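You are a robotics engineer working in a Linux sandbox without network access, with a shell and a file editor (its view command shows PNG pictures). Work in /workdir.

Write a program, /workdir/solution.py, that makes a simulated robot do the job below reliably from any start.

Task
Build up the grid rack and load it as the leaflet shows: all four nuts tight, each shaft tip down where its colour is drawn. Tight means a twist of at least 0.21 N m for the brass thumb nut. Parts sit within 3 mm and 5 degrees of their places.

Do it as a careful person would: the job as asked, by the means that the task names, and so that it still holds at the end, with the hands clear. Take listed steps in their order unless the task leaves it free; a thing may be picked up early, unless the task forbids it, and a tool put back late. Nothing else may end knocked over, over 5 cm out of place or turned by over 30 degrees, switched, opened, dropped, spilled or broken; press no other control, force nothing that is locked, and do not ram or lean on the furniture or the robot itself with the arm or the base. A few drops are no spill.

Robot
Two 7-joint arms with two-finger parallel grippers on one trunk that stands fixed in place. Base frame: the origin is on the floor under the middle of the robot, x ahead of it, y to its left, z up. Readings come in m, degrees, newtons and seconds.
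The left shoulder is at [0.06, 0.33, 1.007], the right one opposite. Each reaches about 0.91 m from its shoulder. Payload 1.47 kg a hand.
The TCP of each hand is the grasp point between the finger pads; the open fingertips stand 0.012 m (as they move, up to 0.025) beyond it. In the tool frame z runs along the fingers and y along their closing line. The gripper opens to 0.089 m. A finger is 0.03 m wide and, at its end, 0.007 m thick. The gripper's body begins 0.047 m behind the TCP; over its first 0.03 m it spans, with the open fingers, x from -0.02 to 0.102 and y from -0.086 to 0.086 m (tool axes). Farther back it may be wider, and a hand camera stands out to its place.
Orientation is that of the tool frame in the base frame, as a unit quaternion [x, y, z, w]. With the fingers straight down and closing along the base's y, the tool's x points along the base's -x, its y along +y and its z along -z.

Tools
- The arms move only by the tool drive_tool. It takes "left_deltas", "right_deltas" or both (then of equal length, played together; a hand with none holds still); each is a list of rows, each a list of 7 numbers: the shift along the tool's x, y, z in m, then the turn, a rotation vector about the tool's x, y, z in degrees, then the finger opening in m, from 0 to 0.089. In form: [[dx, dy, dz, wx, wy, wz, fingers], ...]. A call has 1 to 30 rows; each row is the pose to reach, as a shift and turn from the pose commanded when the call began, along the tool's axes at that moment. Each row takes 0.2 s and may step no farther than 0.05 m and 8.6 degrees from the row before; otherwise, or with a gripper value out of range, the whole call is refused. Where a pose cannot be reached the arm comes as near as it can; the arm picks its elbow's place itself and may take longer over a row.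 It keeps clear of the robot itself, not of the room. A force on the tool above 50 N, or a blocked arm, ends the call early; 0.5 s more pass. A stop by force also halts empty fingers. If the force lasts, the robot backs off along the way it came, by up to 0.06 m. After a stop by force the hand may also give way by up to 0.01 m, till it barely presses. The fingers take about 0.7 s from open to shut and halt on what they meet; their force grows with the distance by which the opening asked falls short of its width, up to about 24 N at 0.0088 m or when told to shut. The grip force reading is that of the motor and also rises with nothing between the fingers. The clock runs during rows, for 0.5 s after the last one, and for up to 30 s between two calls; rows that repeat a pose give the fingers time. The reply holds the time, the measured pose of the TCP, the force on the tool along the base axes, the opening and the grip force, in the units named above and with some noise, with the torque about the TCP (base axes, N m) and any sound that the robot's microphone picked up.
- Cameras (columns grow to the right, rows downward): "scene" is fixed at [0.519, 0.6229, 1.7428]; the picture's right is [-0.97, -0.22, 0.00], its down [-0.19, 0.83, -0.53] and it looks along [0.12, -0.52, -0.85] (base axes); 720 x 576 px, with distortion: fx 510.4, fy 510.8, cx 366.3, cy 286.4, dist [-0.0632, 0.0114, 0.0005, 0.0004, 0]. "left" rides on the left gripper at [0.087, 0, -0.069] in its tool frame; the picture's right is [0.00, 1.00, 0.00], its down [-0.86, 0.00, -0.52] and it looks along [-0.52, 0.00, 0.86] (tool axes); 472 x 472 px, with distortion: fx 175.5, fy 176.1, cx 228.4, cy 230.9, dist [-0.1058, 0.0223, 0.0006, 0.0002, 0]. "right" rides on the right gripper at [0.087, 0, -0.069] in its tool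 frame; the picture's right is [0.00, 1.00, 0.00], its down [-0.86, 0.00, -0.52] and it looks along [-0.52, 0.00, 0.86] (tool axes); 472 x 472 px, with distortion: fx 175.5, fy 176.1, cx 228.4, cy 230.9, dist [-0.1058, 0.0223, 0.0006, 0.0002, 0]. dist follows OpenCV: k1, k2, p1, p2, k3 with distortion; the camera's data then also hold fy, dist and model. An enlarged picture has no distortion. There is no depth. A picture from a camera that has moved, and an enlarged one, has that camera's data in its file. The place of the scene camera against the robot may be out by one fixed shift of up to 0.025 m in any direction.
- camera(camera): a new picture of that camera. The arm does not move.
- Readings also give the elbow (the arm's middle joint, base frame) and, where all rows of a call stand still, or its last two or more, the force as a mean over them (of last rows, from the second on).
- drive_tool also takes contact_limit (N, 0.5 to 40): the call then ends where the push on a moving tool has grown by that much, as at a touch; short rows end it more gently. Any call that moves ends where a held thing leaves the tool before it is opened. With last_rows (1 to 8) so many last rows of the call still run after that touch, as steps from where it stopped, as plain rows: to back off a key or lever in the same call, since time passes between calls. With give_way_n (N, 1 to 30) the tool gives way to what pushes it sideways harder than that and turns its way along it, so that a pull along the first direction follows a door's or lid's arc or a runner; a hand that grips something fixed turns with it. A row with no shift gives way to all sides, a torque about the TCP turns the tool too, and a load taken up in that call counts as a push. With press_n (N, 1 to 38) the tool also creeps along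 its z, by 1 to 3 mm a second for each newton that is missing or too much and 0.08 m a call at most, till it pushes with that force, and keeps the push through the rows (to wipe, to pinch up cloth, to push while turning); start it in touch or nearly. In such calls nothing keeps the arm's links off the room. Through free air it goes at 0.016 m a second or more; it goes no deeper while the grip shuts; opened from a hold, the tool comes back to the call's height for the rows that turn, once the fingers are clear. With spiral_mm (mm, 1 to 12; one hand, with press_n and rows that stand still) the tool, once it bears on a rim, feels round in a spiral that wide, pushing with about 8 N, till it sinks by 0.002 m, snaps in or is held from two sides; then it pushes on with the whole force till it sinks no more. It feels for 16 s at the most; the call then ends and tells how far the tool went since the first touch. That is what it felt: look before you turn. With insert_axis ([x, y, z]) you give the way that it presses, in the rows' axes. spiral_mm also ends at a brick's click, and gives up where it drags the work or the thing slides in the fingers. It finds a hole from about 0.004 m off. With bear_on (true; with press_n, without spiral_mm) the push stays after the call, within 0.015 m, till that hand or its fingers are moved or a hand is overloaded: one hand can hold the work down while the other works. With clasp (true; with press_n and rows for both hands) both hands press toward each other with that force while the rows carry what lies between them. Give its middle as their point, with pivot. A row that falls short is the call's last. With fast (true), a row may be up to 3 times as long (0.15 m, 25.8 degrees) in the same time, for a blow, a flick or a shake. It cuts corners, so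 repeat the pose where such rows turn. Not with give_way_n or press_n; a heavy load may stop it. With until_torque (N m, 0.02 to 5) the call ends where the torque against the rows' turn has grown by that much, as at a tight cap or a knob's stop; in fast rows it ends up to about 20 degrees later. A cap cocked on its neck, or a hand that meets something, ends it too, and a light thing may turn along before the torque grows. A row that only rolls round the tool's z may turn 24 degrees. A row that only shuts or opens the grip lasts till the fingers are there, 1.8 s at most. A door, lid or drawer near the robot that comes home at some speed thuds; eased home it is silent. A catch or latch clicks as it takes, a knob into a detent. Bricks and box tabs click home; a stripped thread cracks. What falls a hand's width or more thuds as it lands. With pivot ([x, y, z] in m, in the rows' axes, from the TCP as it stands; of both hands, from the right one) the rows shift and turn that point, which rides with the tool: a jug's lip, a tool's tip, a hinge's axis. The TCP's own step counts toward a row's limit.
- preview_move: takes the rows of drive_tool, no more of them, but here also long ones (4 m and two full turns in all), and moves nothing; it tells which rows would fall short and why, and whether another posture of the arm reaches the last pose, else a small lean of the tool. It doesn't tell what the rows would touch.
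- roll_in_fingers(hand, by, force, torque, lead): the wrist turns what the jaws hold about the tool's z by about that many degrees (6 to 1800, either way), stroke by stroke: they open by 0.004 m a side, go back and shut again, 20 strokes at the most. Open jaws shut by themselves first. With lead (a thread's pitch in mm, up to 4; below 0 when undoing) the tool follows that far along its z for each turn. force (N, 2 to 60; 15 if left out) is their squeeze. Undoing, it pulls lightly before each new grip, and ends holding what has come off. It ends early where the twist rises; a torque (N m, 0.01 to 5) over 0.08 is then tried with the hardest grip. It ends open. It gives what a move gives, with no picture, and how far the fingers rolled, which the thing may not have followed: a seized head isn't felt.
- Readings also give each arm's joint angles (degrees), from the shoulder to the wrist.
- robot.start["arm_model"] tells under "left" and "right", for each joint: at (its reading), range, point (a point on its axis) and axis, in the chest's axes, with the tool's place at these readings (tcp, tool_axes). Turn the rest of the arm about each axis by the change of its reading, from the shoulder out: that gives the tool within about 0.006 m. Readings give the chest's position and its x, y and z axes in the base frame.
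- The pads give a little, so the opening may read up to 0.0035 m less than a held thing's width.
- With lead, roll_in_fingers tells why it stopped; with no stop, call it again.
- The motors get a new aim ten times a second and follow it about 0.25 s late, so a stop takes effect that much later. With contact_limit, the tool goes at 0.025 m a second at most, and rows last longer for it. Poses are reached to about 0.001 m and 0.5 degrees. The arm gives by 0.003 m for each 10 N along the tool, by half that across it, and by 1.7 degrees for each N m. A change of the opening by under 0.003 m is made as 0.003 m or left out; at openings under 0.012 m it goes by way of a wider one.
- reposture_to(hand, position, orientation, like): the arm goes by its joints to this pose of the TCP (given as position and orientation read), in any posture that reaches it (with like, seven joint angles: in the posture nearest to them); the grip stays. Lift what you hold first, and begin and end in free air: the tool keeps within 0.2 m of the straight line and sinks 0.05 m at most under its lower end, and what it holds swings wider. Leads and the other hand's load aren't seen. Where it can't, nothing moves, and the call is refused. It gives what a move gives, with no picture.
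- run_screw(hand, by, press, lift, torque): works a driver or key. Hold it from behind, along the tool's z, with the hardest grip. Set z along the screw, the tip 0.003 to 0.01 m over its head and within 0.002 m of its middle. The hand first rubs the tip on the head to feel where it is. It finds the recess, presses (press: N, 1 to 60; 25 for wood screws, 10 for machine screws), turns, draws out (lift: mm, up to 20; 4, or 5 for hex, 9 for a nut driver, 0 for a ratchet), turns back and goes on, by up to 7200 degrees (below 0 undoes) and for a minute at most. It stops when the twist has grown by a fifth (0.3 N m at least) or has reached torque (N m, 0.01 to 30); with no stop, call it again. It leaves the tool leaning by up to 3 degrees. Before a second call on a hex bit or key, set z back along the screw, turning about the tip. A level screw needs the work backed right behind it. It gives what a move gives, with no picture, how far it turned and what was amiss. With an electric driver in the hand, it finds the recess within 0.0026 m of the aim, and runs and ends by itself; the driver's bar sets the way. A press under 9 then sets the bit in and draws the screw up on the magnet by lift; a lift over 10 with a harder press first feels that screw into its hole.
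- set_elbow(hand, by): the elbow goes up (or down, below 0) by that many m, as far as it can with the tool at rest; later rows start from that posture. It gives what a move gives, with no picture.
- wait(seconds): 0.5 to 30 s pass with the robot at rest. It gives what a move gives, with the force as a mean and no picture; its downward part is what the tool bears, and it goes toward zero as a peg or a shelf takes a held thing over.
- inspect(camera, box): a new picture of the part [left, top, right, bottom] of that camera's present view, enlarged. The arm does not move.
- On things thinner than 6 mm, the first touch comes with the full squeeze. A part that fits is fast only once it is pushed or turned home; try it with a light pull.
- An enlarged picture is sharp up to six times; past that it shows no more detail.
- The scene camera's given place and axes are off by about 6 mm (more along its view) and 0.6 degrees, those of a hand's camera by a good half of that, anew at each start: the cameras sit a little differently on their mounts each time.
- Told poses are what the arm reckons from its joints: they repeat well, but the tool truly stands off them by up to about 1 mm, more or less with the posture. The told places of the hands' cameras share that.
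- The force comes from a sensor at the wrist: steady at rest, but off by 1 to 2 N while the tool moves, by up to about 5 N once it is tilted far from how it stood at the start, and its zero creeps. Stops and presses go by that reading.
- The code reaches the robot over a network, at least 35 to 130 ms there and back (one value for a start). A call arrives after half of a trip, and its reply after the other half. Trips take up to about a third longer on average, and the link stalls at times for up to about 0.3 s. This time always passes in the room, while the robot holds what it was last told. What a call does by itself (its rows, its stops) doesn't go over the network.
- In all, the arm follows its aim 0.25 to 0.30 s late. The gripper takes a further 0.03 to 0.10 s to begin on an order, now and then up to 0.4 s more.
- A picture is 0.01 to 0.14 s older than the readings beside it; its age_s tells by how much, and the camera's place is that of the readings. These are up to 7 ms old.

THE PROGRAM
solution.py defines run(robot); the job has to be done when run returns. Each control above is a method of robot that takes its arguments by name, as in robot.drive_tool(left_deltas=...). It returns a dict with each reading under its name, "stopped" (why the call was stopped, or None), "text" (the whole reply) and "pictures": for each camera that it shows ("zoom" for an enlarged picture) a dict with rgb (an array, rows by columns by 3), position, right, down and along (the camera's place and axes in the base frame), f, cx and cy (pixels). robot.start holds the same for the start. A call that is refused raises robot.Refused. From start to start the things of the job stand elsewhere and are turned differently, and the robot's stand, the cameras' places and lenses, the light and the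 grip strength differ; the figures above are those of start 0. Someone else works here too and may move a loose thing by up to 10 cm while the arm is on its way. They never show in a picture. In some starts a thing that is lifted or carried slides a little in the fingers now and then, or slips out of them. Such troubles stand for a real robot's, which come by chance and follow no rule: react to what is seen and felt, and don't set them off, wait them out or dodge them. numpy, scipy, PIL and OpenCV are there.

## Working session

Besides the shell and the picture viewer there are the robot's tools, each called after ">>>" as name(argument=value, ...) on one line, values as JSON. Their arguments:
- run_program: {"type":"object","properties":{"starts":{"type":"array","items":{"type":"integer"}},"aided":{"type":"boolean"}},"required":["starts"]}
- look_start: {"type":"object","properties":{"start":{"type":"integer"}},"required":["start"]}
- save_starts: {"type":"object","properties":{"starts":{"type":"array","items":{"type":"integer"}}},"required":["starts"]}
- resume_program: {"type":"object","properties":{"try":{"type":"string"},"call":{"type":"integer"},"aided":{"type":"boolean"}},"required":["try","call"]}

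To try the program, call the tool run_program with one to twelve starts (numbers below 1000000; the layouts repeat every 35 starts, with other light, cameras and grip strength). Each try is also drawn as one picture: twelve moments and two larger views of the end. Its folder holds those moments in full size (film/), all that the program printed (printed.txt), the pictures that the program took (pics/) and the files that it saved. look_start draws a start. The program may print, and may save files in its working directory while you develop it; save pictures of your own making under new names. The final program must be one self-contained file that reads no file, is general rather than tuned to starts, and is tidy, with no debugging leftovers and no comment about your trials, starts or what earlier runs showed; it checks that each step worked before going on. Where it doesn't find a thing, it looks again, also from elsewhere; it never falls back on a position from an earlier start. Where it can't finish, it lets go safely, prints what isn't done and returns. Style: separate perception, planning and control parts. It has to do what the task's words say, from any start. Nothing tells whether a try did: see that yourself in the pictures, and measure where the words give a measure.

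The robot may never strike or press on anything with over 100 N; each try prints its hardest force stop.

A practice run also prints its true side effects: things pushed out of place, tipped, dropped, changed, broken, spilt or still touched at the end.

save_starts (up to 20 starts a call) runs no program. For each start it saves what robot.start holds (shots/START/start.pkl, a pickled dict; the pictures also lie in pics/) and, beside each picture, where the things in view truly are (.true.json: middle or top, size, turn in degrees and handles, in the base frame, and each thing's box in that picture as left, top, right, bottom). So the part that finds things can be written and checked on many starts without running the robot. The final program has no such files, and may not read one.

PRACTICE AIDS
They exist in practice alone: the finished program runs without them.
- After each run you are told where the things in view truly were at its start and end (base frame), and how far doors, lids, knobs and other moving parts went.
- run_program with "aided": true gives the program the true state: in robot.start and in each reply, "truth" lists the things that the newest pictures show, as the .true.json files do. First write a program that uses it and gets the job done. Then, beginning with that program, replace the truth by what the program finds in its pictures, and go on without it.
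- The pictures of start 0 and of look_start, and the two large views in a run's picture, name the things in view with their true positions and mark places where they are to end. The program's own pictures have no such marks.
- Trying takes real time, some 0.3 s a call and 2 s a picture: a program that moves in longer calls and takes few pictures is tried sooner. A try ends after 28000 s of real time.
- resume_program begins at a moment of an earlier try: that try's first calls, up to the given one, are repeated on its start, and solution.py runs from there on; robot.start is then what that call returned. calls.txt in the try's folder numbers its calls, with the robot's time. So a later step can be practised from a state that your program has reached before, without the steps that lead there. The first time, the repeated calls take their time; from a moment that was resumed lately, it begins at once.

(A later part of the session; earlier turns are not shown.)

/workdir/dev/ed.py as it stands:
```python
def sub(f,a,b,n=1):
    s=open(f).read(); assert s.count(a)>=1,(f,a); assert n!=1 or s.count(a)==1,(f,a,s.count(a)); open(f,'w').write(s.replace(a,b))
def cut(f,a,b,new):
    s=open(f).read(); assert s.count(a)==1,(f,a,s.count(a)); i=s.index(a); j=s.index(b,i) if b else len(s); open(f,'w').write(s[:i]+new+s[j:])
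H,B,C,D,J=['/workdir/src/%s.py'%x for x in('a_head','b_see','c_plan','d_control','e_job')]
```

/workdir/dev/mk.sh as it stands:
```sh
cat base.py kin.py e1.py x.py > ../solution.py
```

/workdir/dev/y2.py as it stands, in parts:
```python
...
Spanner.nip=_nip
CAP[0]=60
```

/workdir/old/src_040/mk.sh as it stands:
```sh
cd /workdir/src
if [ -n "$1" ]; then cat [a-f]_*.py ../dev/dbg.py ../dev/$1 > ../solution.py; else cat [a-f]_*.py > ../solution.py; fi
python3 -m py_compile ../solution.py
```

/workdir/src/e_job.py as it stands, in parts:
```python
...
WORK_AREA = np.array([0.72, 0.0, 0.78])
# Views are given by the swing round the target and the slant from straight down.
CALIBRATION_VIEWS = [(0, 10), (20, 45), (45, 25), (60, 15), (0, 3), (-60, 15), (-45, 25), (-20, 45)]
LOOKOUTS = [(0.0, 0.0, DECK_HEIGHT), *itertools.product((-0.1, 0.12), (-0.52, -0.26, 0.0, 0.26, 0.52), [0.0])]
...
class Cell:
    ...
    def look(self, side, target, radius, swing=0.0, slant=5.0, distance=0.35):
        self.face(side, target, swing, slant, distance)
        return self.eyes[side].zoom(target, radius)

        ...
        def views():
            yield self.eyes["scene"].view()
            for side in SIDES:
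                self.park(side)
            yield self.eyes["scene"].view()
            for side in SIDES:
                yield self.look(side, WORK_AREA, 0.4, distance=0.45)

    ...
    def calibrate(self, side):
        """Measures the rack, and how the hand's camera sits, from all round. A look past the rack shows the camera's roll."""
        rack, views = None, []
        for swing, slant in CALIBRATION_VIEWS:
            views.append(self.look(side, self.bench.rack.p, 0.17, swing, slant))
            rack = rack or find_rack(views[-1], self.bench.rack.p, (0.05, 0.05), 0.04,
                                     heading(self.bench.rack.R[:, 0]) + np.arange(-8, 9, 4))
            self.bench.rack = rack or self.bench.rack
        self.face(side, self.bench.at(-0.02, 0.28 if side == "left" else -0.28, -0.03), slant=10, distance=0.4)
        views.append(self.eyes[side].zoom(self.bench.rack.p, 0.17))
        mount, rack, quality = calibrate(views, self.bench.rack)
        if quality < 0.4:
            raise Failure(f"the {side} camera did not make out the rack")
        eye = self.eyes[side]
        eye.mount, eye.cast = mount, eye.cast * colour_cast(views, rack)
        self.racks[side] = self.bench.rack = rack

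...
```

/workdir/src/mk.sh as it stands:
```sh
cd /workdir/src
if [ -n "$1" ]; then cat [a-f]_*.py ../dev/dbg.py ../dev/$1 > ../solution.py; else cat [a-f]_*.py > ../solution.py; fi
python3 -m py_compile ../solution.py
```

```bash
cd /workdir; cat > /tmp/e1.py <<'EOF'
exec(open('/workdir/dev/ed.py').read())
sub(J,'''# Views are given by the swing round the target and the slant from straight down.
CALIBRATION_VIEWS = [(0, 10), (20, 45), (45, 25), (60, 15), (0, 3), (-60, 15), (-45, 25), (-20, 45)]''',
'''# Views are given by the swing round the target, the slant from straight down, and the distance.
CALIBRATION_VIEWS = [(0, 10, 0.35), (45, 25, 0.35), (60, 15, 0.35), (0, 3, 0.35), (-60, 15, 0.35), (-45, 25, 0.35),
                     (-30, 42, 0.25), (30, 42, 0.25)]''',1)
sub(J,'''        for swing, slant in CALIBRATION_VIEWS:
            views.append(self.look(side, self.bench.rack.p, 0.17, swing, slant))''','''        for swing, slant, distance in CALIBRATION_VIEWS:
            views.append(self.look(side, self.bench.rack.p, 0.17, swing, slant, distance))''',1)
EOF
python3 /tmp/e1.py; sed -i 's/CAP\[0\]=60/CAP[0]=56/' dev/y2.py; sh src/mk.sh y2.py; grep -n -A32 "^def viewpoint" src/c_plan.py; grep -n -A28 "def zoom" src/*.py; grep -n -A50 "^def calibrate" src/b_see.py
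```

```text
406:def viewpoint(model, target, swing, slant, distance, bench):
407-    """A free tool pose whose camera sees the target from about this far, slanting from straight down."""
408-    yaw = model.bearing(target) + swing
409-    lens = target + rotation(level(yaw - 90), slant) @ UP * distance
410-    for tilt in range(int(15 + slant), 66, 5):
411-        pose = tool_at(lens, yaw, tilt, CAMERA_IN_TOOL)
412-        if model.spare_reach(pose) > 0.03:
413-            break
414-    spheres = np.vstack([finger_spheres(FULL_OPENING), hand_spheres(FULL_OPENING)])
415-    poses = stacked([within_reach(model, shifted(pose, UP * rise)) for rise in np.arange(0, 0.25, 0.03)])
416-    return among(poses, np.minimum(gaps(poses, spheres, bench.solids()), 0.03).argmax())
417-
418-
419-def clear_route(model, joints, start, goal, spheres, bench):
420-    """The lowest way from start to goal that keeps the arm and its load well clear."""
421-    solids = bench.solids()
422-    ends = stacked([start, goal])
423-    narrow = gaps(ends, spheres, solids) - 0.002
424-    slants = [escape(model, pose, spheres, bench) for pose in (start, goal)]
425-    for height in np.arange(min(ends.p[:, 2]), bench.table + 0.45, 0.03):
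426-        up, down = rising(model, start, height, slants[0]), rising(model, goal, height, slants[1])[::-1]
427-        across = stacked(between(up[-1], down[0], 0.01, 3.0))
428-        away = np.linalg.norm(across.p[:, None] - ends.p, axis=2)
429-        if (gaps(across, spheres, solids) >= np.minimum(0.02, (narrow + away / 5).min(1))).all():
430-            track, _ = model.follow(joints[None], along(up + down, 0.04, 8.0))
431-            links = clearance(*model.link_spheres(track[:, 0]), solids)
432-            if links.min() > min(0.015, links[0] - 0.005, links[-1] - 0.005):
433-                break
434-    return up + down
435-
436-
437-ROUTE_STEP = 0.015
438-ROUTE_MARGIN = 0.012
src/d_control.py:357:    def zoom(self, centre, radius):
src/d_control.py-358-        """An enlarged picture of a ball of this radius."""
src/d_control.py-359-        whole = View(self.first)
src/d_control.py-360-        whole.pose = nudged(compose(self.carrier(), self.place), self.mount)
src/d_control.py-361-        outline = ring(radius, count=12)[:, :3] @ whole.pose.R.T + centre
src/d_control.py-362-        pixels = np.clip(whole.project(outline), 0, whole.size)
src/d_control.py-363-        side = np.clip(np.ptp(pixels, axis=0).max(), whole.size.min() / 8, whole.size.min())
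src/d_control.py-364-        corner = np.clip((pixels.min(0) + pixels.max(0) - side) / 2, 0, whole.size - side)
src/d_control.py-365-        box = [int(value) for value in (*corner, *(corner + side))]
src/d_control.py-366-        return self.developed(self.link.call("inspect", camera=self.name, box=box)["pictures"]["zoom"])
src/d_control.py-367-
src/d_control.py-368-
230:def calibrate(views, rack):
231-    """One camera's mounting error and the rack's frame from views all round the rack."""
232-    change = np.zeros(10)
233-    spread = np.array([0.004] * 3 + [0.008] * 3 + [0.05] * 3 + [0.1])
234-
235-    def apply(trial):
236-        for view in views:
237-            view.pose = nudged(view.told, trial[:6] * spread[:6])
238-        return nudged(rack, np.insert(trial[6:] * spread[6:], 3, [0, 0]))
239-
240-    for span in (0.012, 0.008, 0.005, 0.003, 0.002, 0.0015):
241-        pose = apply(change)
242-        found = [find_edges(view, brinks(RACK_OUTLINE, view, pose), pose, span) for view in views]
243-
244-        def misses(trial):
245-            moved = apply(trial)
246-            return np.concatenate([edge_misses(edges, moved) * 4 / span for edges in found] + [0.5 * trial])
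247-
248-        change = least_squares(misses, change, loss="cauchy", xtol=1e-5, ftol=1e-5).x
249-    pose = apply(change)
250-    return change[:6] * spread[:6], pose, agreement(found, pose)
251-
252-
253-def colour_cast(views, rack):
254-    """How one camera tints what is grey, from the rack's lower plate."""
255-    spots = placed(rack, np.array([(x, y, 0.0) for x in (-0.07, 0.0, 0.07) for y in (-0.04, 0.04)]))
256-    colours = np.vstack([view.colours(spots)[0] for view in views])
257-    return np.nanmedian(colours / (colours.mean(1, keepdims=True) + 1), axis=0)
258-
259-
260-def blobs(mask, least):
261-    """The pixels, as columns and rows, of each patch of a mask."""
262-    count, labels, stats, _ = cv2.connectedComponentsWithStats(mask.astype(np.uint8))
263-    return [np.argwhere(labels == k)[:, ::-1].astype(float) for k in range(1, count) if stats[k, 4] >= least]
264-
265-
266-def find_map(view):
267-    """The leaflet's view from above: the colours of its discs and their pixels, in the order of CELLS."""
268-    discs = [(colour, patch.mean(0), len(patch))
269-             for colour in SHAFTS for patch in blobs(colour_mask(view.rgb, colour), 5)]
270-    cells = np.array(CELLS)
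271-    ends = np.array([(x, y * 0.15) for x in (-0.05, 0, 0.05) for y in (-1, 1)])
272-    gaps = (cells[:, None] + cells[None]).reshape(-1, 2) / 2
273-    gaps = gaps[np.linalg.norm(gaps[:, None] - cells, axis=2).min(1) > 0.03]
274-    for _, middle, area in discs:
275-        group = sorted((disc for disc in discs if 0.5 < disc[2] / area < 2), key=lambda disc: np.linalg.norm(disc[1] - middle))[:6]
276-        if len(group) < 6:
277-            continue
278-        sights = view.rays(np.array([disc[1] for disc in group]))
279-        leftward = unit(np.cross(UP, sights.mean(0)))
280-        flat = (sights / np.linalg.norm(sights, axis=1, keepdims=True)) @ np.array([np.cross(unit(sights.mean(0)), leftward), leftward]).T
```

>>> run_program(starts=[355,381], aided=true)

```text
start 355: the program ran to its end; ended at 102 s after 56 calls; force stops 0; side effects: none; picture: runs/042_start355/film.png
truly, at the start (base frame, m): grid plate middle [0.73, 0.36, 0.763], turned -90.0 degrees; tall spacer middle [0.582, 0.437, 0.799], turned -90.0 degrees; tall spacer middle [0.582, 0.372, 0.799], turned -90.0 degrees; tall spacer middle [0.582, 0.307, 0.799], turned -90.0 degrees; tall spacer middle [0.582, 0.242, 0.799], turned -90.0 degrees; red banded shaft middle [0.66, -0.19, 0.78], turned 0.0 degrees; blue banded shaft middle [0.66, -0.248, 0.78], turned 0.0 degrees; blue banded shaft middle [0.66, -0.306, 0.78], turned 0.0 degrees; red banded shaft middle [0.66, -0.364, 0.78], turned 0.0 degrees; blue banded shaft middle [0.66, -0.422, 0.78], turned 0.0 degrees; red banded shaft middle [0.66, -0.48, 0.78], turned 0.0 degrees; brass thumb nut middle [0.57, 0.123, 0.747], turned -30.0 degrees; brass thumb nut middle [0.647, 0.235, 0.747], turned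 -141.0 degrees; brass thumb nut middle [0.581, 0.021, 0.747], turned -88.0 degrees; brass thumb nut middle [0.594, -0.04, 0.747], turned 60.0 degrees
truly, at the end (base frame, m): grid plate middle [0.73, 0.36, 0.763], turned -90.0 degrees; tall spacer middle [0.582, 0.437, 0.799], turned -90.0 degrees; tall spacer middle [0.582, 0.372, 0.799], turned -90.0 degrees; tall spacer middle [0.582, 0.307, 0.799], turned -90.0 degrees; tall spacer middle [0.582, 0.242, 0.799], turned -90.0 degrees; red banded shaft middle [0.66, -0.19, 0.78], turned 0.0 degrees; blue banded shaft middle [0.66, -0.248, 0.78], turned 0.0 degrees; blue banded shaft middle [0.66, -0.306, 0.78], turned 0.0 degrees; red banded shaft middle [0.66, -0.364, 0.78], turned 0.0 degrees; blue banded shaft middle [0.66, -0.422, 0.78], turned 0.0 degrees; red banded shaft middle [0.66, -0.48, 0.78], turned 0.0 degrees; brass thumb nut middle [0.57, 0.123, 0.747], turned -30.0 degrees; brass thumb nut middle [0.647, 0.235, 0.747], turned -141.0 degrees; brass thumb nut middle [0.581, 0.021, 0.747], turned -88.0 degrees; brass thumb nut middle [0.594, -0.04, 0.747], turned 60.0 degrees
BUG 57 survey RuntimeError('call cap')
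, **{f"{self.side}_deltas": rows}, **options)["stopped"]
              ~~~~~~~~~~~~~~^^^^^^^^^^^^^^^^^^^^^^^^^^^^^^^^^^^^^^^^^^^^^^^^^^^^^^^^^^
  File "solution.py", line 1839, in call
    reply = getattr(self.robot, control)(**arguments)
  File "solution.py", line 2975, in g
    if s.n>CAP[0]: raise RuntimeError('call cap')
                   ^^^^^^^^^^^^^^^^^^^^^^^^^^^^^^
RuntimeError: call cap

start 381: the program ran to its end; ended at 99 s after 56 calls; force stops 0; side effects: none; picture: runs/042_start381/film.png
truly, at the start (base frame, m): grid plate middle [0.73, 0.41, 0.763], turned -90.0 degrees; tall spacer middle [0.582, 0.487, 0.799], turned -90.0 degrees; tall spacer middle [0.582, 0.422, 0.799], turned -90.0 degrees; tall spacer middle [0.582, 0.357, 0.799], turned -90.0 degrees; tall spacer middle [0.582, 0.292, 0.799], turned -90.0 degrees; red banded shaft middle [0.66, -0.14, 0.78], turned 0.0 degrees; blue banded shaft middle [0.66, -0.198, 0.78], turned 0.0 degrees; blue banded shaft middle [0.66, -0.256, 0.78], turned 0.0 degrees; red banded shaft middle [0.66, -0.314, 0.78], turned 0.0 degrees; blue banded shaft middle [0.66, -0.372, 0.78], turned 0.0 degrees; red banded shaft middle [0.66, -0.43, 0.78], turned 0.0 degrees; brass thumb nut middle [0.576, 0.211, 0.747], turned -122.0 degrees; brass thumb nut middle [0.572, 0.134, 0.747], turned -110.0 degrees; brass thumb nut middle [0.555, 0.019, 0.747], turned 79.0 degrees; brass thumb nut middle [0.576, -0.048, 0.747], turned 118.0 degrees
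truly, at the end (base frame, m): grid plate middle [0.73, 0.41, 0.763], turned -90.0 degrees; tall spacer middle [0.582, 0.487, 0.799], turned -90.0 degrees; tall spacer middle [0.582, 0.422, 0.799], turned -90.0 degrees; tall spacer middle [0.582, 0.357, 0.799], turned -90.0 degrees; tall spacer middle [0.582, 0.292, 0.799], turned -90.0 degrees; red banded shaft middle [0.66, -0.14, 0.78], turned 0.0 degrees; blue banded shaft middle [0.66, -0.198, 0.78], turned 0.0 degrees; blue banded shaft middle [0.66, -0.256, 0.78], turned 0.0 degrees; red banded shaft middle [0.66, -0.314, 0.78], turned 0.0 degrees; blue banded shaft middle [0.66, -0.372, 0.78], turned 0.0 degrees; red banded shaft middle [0.66, -0.43, 0.78], turned 0.0 degrees; brass thumb nut middle [0.576, 0.211, 0.747], turned -122.0 degrees; brass thumb nut middle [0.572, 0.134, 0.747], turned -110.0 degrees; brass thumb nut middle [0.555, 0.019, 0.747], turned 79.0 degrees; brass thumb nut middle [0.576, -0.048, 0.747], turned 118.0 degrees
BUG 57 survey RuntimeError('call cap')
, **{f"{self.side}_deltas": rows}, **options)["stopped"]
              ~~~~~~~~~~~~~~^^^^^^^^^^^^^^^^^^^^^^^^^^^^^^^^^^^^^^^^^^^^^^^^^^^^^^^^^^
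  File "solution.py", line 1839, in call
    reply = getattr(self.robot, control)(**arguments)
  File "solution.py", line 2975, in g
    if s.n>CAP[0]: raise RuntimeError('call cap')
                   ^^^^^^^^^^^^^^^^^^^^^^^^^^^^^^
RuntimeError: call cap
```

```bash
cd /workdir; grep ">> calibrate" runs/042_*/log.txt | cut -c1-260; grep -nE "!!" runs/042_*/log.txt | cut -c1-200; grep -c reposture runs/042_*/calls.txt; grep ">> calibrate" runs/041_*/log.txt | cut -c1-260
```

```text
runs/042_start355/log.txt:>> calibrate  -> [[5.4,0.5,2.4,6.4,-2.1,-1.1] P([719.4,29.0,780.3] z[0.0,0.0,1.0]) 0.9515] 0.6s
runs/042_start381/log.txt:>> calibrate  -> [[3.0,0.6,-8.1,-1.6,-3.6,7.2] P([720.2,79.9,780.9] z[0.0,0.0,1.0]) 0.9352] 0.4s
runs/042_start381/log.txt:>> calibrate  -> [[-1.1,-0.9,2.1,8.4,-6.6,0.4] P([720.0,79.3,780.6] z[0.0,0.0,1.0]) 0.9497] 0.8s
runs/042_start355/log.txt:64:!! BUG Traceback (most recent call last):
runs/042_start381/log.txt:65:!! BUG Traceback (most recent call last):
runs/042_start355/calls.txt:6
runs/042_start381/calls.txt:5
runs/041_start355/log.txt:>> calibrate  -> [[4.0,-0.1,1.3,4.4,1.2,2.0] P([719.4,29.0,780.0] z[0.0,0.0,1.0]) 0.8903] 0.6s
runs/041_start355/log.txt:>> calibrate  -> [[-4.5,4.0,7.5,-3.9,4.5,-6.8] P([720.5,30.2,777.3] z[0.0,0.0,1.0]) 0.8489] 0.8s
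runs/041_start381/log.txt:>> calibrate  -> [[2.3,1.3,-8.6,0.2,-2.3,8.4] P([720.4,80.0,780.5] z[0.0,0.0,1.0]) 0.8423] 0.6s
runs/041_start381/log.txt:>> calibrate  -> [[-0.5,-1.0,2.6,7.3,-8.3,1.2] P([719.9,79.3,778.5] z[0.0,0.0,1.0]) 0.8922] 1.0s
```

```bash
cd /workdir; cut -c1-170 runs/042_start355/log.txt | head -66; cut -c1-120 runs/042_start355/calls.txt | awk 'NR%3==0' | head -30
```

```text
cwd /workdir/runs/042_start355
== survey []
#1 camera {'camera': 'scene'}
#2 t8 drive_tool {'left_deltas': 5} p[0.4122, 0.2111, 1.117] q[79, -31, -43, 111, -21, 92, -141] F[0.2, 0.1, -0.5] T[-0.01, 0.02, -0.01] w0.089 g0.0 
#3 t11 reposture_to {'hand': 'left'} p[0.38, 0.47, 1.1167] q[-28, -37, 2, 129, 3, 73, -6] F[0.4, -0.5, -0.2] T[0.09, 0.05, 0.02] w0.089 g0.0 
#4 t12 drive_tool {'left_deltas': 4} p[0.3799, 0.4699, 1.1176] q[-28, -37, 2, 129, 3, 72, -6] F[0.0, -0.3, -0.3] T[0.06, 0.0, 0.01] w0.089 g0.1 
#5 t18 drive_tool {'right_deltas': 25} p[0.6122, -0.0257, 1.0457] q[38, 12, -11, 99, 4, 45, -2] F[-0.1, -0.1, 0.4] T[0.02, 0.0, 0.01] w0.089 g0.1 
#6 inspect {'camera': 'right', 'box': [143, 97, 314, 269]}
#7 t21 drive_tool {'right_deltas': 10} p[0.6679, -0.1318, 0.9905] q[12, 21, -5, 96, 48, 55, -91] F[-0.4, -0.4, -0.1] T[0.07, -0.05, -0.02] w0.089 g0.0 
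#8 inspect {'camera': 'right', 'box': [141, 97, 313, 269]}
#9 t23 drive_tool {'right_deltas': 6} p[0.7136, -0.0904, 1.0141] q[11, 41, -3, 58, 38, 77, -87] F[-0.8, -0.5, -0.1] T[0.08, -0.11, -0.06] w0.089 g0.1 
#10 inspect {'camera': 'right', 'box': [143, 113, 312, 282]}
#11 t26 drive_tool {'right_deltas': 12} p[0.646, -0.0065, 1.0396] q[44, 26, -20, 78, 11, 60, -6] F[0.0, 0.3, 0.8] T[-0.06, 0.02, -0.01] w0.089 g0.1 
#12 inspect {'camera': 'right', 'box': [143, 98, 314, 269]}
#13 t30 drive_tool {'right_deltas': 12} p[0.6101, 0.0946, 1.0134] q[70, 46, -40, 61, -6, 70, 74] F[0.4, 1.5, 0.9] T[-0.14, 0.11, -0.11] w0.089 g0.1 
#14 inspect {'camera': 'right', 'box': [143, 113, 312, 282]}
#15 t32 drive_tool {'right_deltas': 6} p[0.5523, 0.0791, 0.9899] q[88, 28, -46, 97, -22, 46, 78] F[0.0, 0.9, 1.1] T[-0.07, 0.09, -0.08] w0.089 g0.0 
#16 inspect {'camera': 'right', 'box': [142, 97, 314, 269]}
#17 t34 drive_tool {'right_deltas': 7} p[0.5525, 0.0794, 1.0827] q[88, 24, -48, 87, -20, 58, 71] F[0.2, 1.2, 1.1] T[-0.1, 0.13, -0.11] w0.089 g0.1 
#18 t36 reposture_to {'hand': 'right'} p[0.5582, 0.0349, 1.0822] q[62, 4, -17, 112, -68, 40, 92] F[-0.1, 0.5, 1.3] T[-0.03, 0.13, -0.06] w0.089 g0.1 
#19 t38 drive_tool {'right_deltas': 6} p[0.5593, 0.0343, 1.0067] q[61, 9, -18, 116, -77, 35, 105] F[0.1, 0.8, 1.6] T[-0.07, 0.22, -0.09] w0.089 g0.1 
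#20 inspect {'camera': 'right', 'box': [149, 150, 305, 307]}
#21 t40 drive_tool {'right_deltas': 7} p[0.5601, 0.0347, 1.0824] q[60, 4, -16, 112, -67, 40, 91] F[0.3, 1.0, 0.8] T[-0.08, 0.12, -0.12] w0.089 g0.0 
#22 t44 reposture_to {'hand': 'right'} p[0.6351, -0.1023, 1.0817] q[-2, 4, 16, 112, 68, 40, -92] F[-0.8, -0.5, 0.4] T[0.0, -0.04, -0.05] w0.089 g0.0 
#23 t46 drive_tool {'right_deltas': 6} p[0.6338, -0.1025, 1.0071] q[-2, 9, 16, 116, 77, 35, -104] F[-0.6, -0.7, 0.2] T[0.04, -0.05, -0.02] w0.089 g0.2 
#24 inspect {'camera': 'right', 'box': [149, 149, 306, 305]}
#25 t49 drive_tool {'right_deltas': 12} p[0.5784, -0.2636, 1.0465] q[-12, -10, 18, 123, 6, 42, -4] F[0.1, 0.2, 0.6] T[-0.03, 0.06, -0.01] w0.089 g0.1 
#26 inspect {'camera': 'right', 'box': [28, 80, 181, 233]}
>> calibrate  -> [[5.4,0.5,2.4,6.4,-2.1,-1.1] P([719.4,29.0,780.3] z[0.0,0.0,1.0]) 0.9515] 0.6s
#27 t53 drive_tool {'right_deltas': 10} p[0.5951, -0.0296, 1.0449] q[1, 9, 30, 103, -7, 44, 5] F[-0.4, -0.2, 0.2] T[0.02, -0.06, -0.01] w0.089 g0.0 
#28 inspect {'camera': 'right', 'box': [108, 68, 343, 303]}
>> find_nuts  -> [nut[569.6,122.1,747.8] ax[0.0,0.0,1.0] nut[580.8,19.6,747.8] ax[0.0,0.0,1.0] nut[593.5,-40.4,747.8] ax[0.0,0.0,1.0]] 0.1s
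#29 t56 drive_tool {'right_deltas': 11} p[0.5818, -0.2982, 1.0446] q[-12, -10, 15, 123, 5, 41, -4] F[0.2, 0.3, 0.8] T[-0.04, 0.07, 0.0] w0.089 g0.1 
#30 inspect {'camera': 'right', 'box': [110, 71, 344, 305]}
>> find_nuts  -> [nut[592.7,-41.9,747.8] ax[0.0,0.0,1.0]] 0.1s
>> find_shafts  -> [red s[658.8,-365.3,780.3] ax[1.0,0.01,0.0] blue [658.9,-249.8,780.3] ax[1.0,0.005,0.0] blue [658.8,-422.5,780.3] ax[1.0,0.003,0.0] blue [658.8,-307.6,
#31 t60 drive_tool {'right_deltas': 9} p[0.6979, -0.1485, 1.0135] q[16, 14, -4, 120, -24, -9, 23] F[-0.2, -0.1, 1.4] T[-0.05, 0.14, -0.02] w0.089 g0.0 
#32 inspect {'camera': 'right', 'box': [174, 110, 317, 253]}
#33 inspect {'camera': 'right', 'box': [221, 134, 280, 193]}
>> leaflet_frame  -> P([1007.5,34.9,875.7] z[-0.807,-0.314,0.5]) 0.0s
#34 t64 drive_tool {'right_deltas': 17} p[0.3798, -0.4695, 1.1171] q[-24, -37, 0, 130, 1, 72, -4] F[-0.3, 0.5, 0.6] T[-0.06, -0.03, -0.01] w0.089 g0.0 
#35 t68 drive_tool {'left_deltas': 17} p[0.6182, 0.075, 1.0245] q[-5, 10, 32, 105, -8, 41, 5] F[-0.1, -0.6, -0.4] T[0.08, -0.03, 0.07] w0.089 g0.1 
#36 inspect {'camera': 'left', 'box': [141, 97, 313, 269]}
#37 t71 drive_tool {'left_deltas': 10} p[0.565, -0.0349, 0.9949] q[26, 19, 24, 98, -54, 60, 96] F[0.3, -1.1, -0.1] T[0.15, 0.04, 0.11] w0.089 g0.0 
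#38 inspect {'camera': 'left', 'box': [141, 99, 312, 270]}
#39 t73 drive_tool {'left_deltas': 6} p[0.6172, -0.0516, 1.0203] q[31, 38, 22, 62, -44, 81, 91] F[0.4, -0.7, -0.2] T[0.11, 0.06, 0.04] w0.089 g0.0 
#40 inspect {'camera': 'left', 'box': [141, 97, 313, 269]}
#41 t77 drive_tool {'left_deltas': 12} p[0.6518, 0.058, 1.0436] q[-8, 26, 42, 83, -21, 60, 12] F[-0.1, -0.5, -0.3] T[0.08, -0.02, 0.05] w0.089 g0.1 
#42 inspect {'camera': 'left', 'box': [142, 98, 313, 269]}
#43 t80 drive_tool {'left_deltas': 12} p[0.7127, 0.1554, 1.0208] q[-25, 49, 58, 63, -13, 73, -66] F[-0.3, -0.2, -0.5] T[-0.02, -0.05, 0.08] w0.089 g0.0 
#44 inspect {'camera': 'left', 'box': [141, 97, 313, 269]}
#45 t82 drive_tool {'left_deltas': 6} p[0.6654, 0.1839, 0.9952] q[-54, 38, 72, 102, -1, 44, -63] F[-0.4, -0.1, -0.5] T[-0.02, -0.07, 0.13] w0.089 g0.0 
#46 inspect {'camera': 'left', 'box': [141, 99, 312, 270]}
#47 t84 drive_tool {'left_deltas': 7} p[0.6657, 0.1841, 1.0862] q[-54, 34, 75, 91, 1, 55, -59] F[-0.7, 0.0, -0.5] T[-0.04, -0.1, 0.15] w0.089 g0.0 
#48 t86 reposture_to {'hand': 'left'} p[0.6336, 0.1524, 1.0859] q[-15, 0, 23, 115, 68, 41, -92] F[-0.6, -0.7, -0.6] T[0.01, -0.09, 0.21] w0.089 g0.2 
#49 t88 drive_tool {'left_deltas': 6} p[0.6334, 0.1522, 0.9814] q[-14, 8, 24, 120, 81, 34, -110] F[-0.9, -0.7, -0.6] T[0.0, -0.12, 0.24] w0.089 g0.1 
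#50 inspect {'camera': 'left', 'box': [143, 138, 311, 306]}
#51 t91 drive_tool {'left_deltas': 7} p[0.6336, 0.1524, 1.0865] q[-14, 0, 22, 115, 68, 41, -92] F[-0.7, -0.7, -0.7] T[0.0, -0.11, 0.22] w0.089 g0.1 
#52 t95 reposture_to {'hand': 'left'} p[0.5682, 0.0098, 1.0863] q[2, 0, 39, 115, -68, 42, 92] F[-0.1, -1.3, -0.3] T[0.12, -0.03, 0.17] w0.089 g0.0 
#53 t97 drive_tool {'left_deltas': 6} p[0.5685, 0.0098, 0.9813] q[5, 10, 38, 120, -88, 43, 112] F[-0.2, -1.2, 0.0] T[0.12, 0.01, 0.17] w0.089 g0.2 
#54 inspect {'camera': 'left', 'box': [143, 139, 311, 307]}
#55 t100 drive_tool {'left_deltas': 7} p[0.5687, 0.0103, 1.0859] q[3, 0, 38, 115, -69, 41, 93] F[0.0, -1.5, -0.2] T[0.14, -0.01, 0.2] w0.089 g0.1 
#56 t102 reposture_to {'hand': 'left'} p[0.5865, 0.3096, 1.0859] q[2, -10, 0, 117, 0, 48, 0] F[0.0, -0.7, -0.5] T[0.1, -0.02, 0.06] w0.089 g0.1 
!! BUG Traceback (most recent call last):
  File "solution.py", line 3014, in w
    try: r=f(*a,**k)
3 11.0 s reposture_to
6 18.3 s inspect
9 23.3 s drive_tool
12 26.6 s inspect
15 31.7 s drive_tool
18 35.7 s reposture_to
21 39.8 s drive_tool
24 46.1 s inspect
27 52.7 s drive_tool
30 56.0 s inspect
33 59.9 s inspect
36 68.2 s inspect
39 73.3 s drive_tool
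42 76.7 s inspect
45 81.9 s drive_tool
48 86.5 s reposture_to
51 90.8 s drive_tool
54 97.2 s inspect
```

View /workdir/runs/042_start355/film.png

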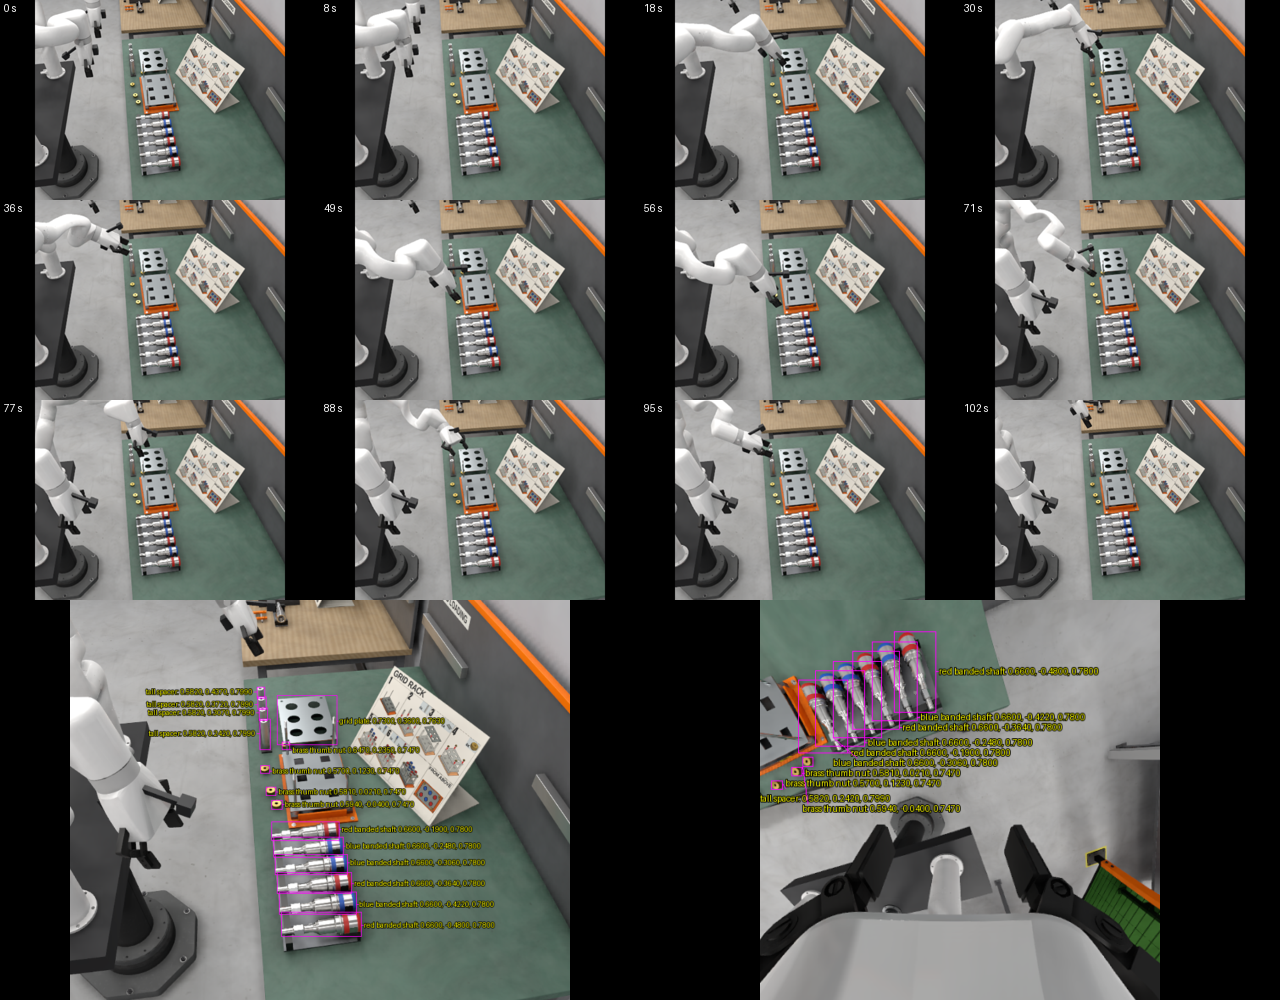

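```bash
cd /workdir; rm -rf old/src_043; cp -r src old/src_043; sh src/mk.sh y.py; tail -3 solution.py; cat dev/y.py | tail -2; grep -n "CAP" dev/dbg.py; df -h /workdir | tail -1
```

```text
_ni=Spanner.nip
def _nip(s): dbg('NIP'); _ni(s)
Spanner.nip=_nip
def _nip(s): dbg('NIP'); _ni(s)
Spanner.nip=_nip
6:CAP=[2200]
14:            if s.n>CAP[0]: raise RuntimeError('call cap')
/dev/vda        252G   11G   71G  13% /
```

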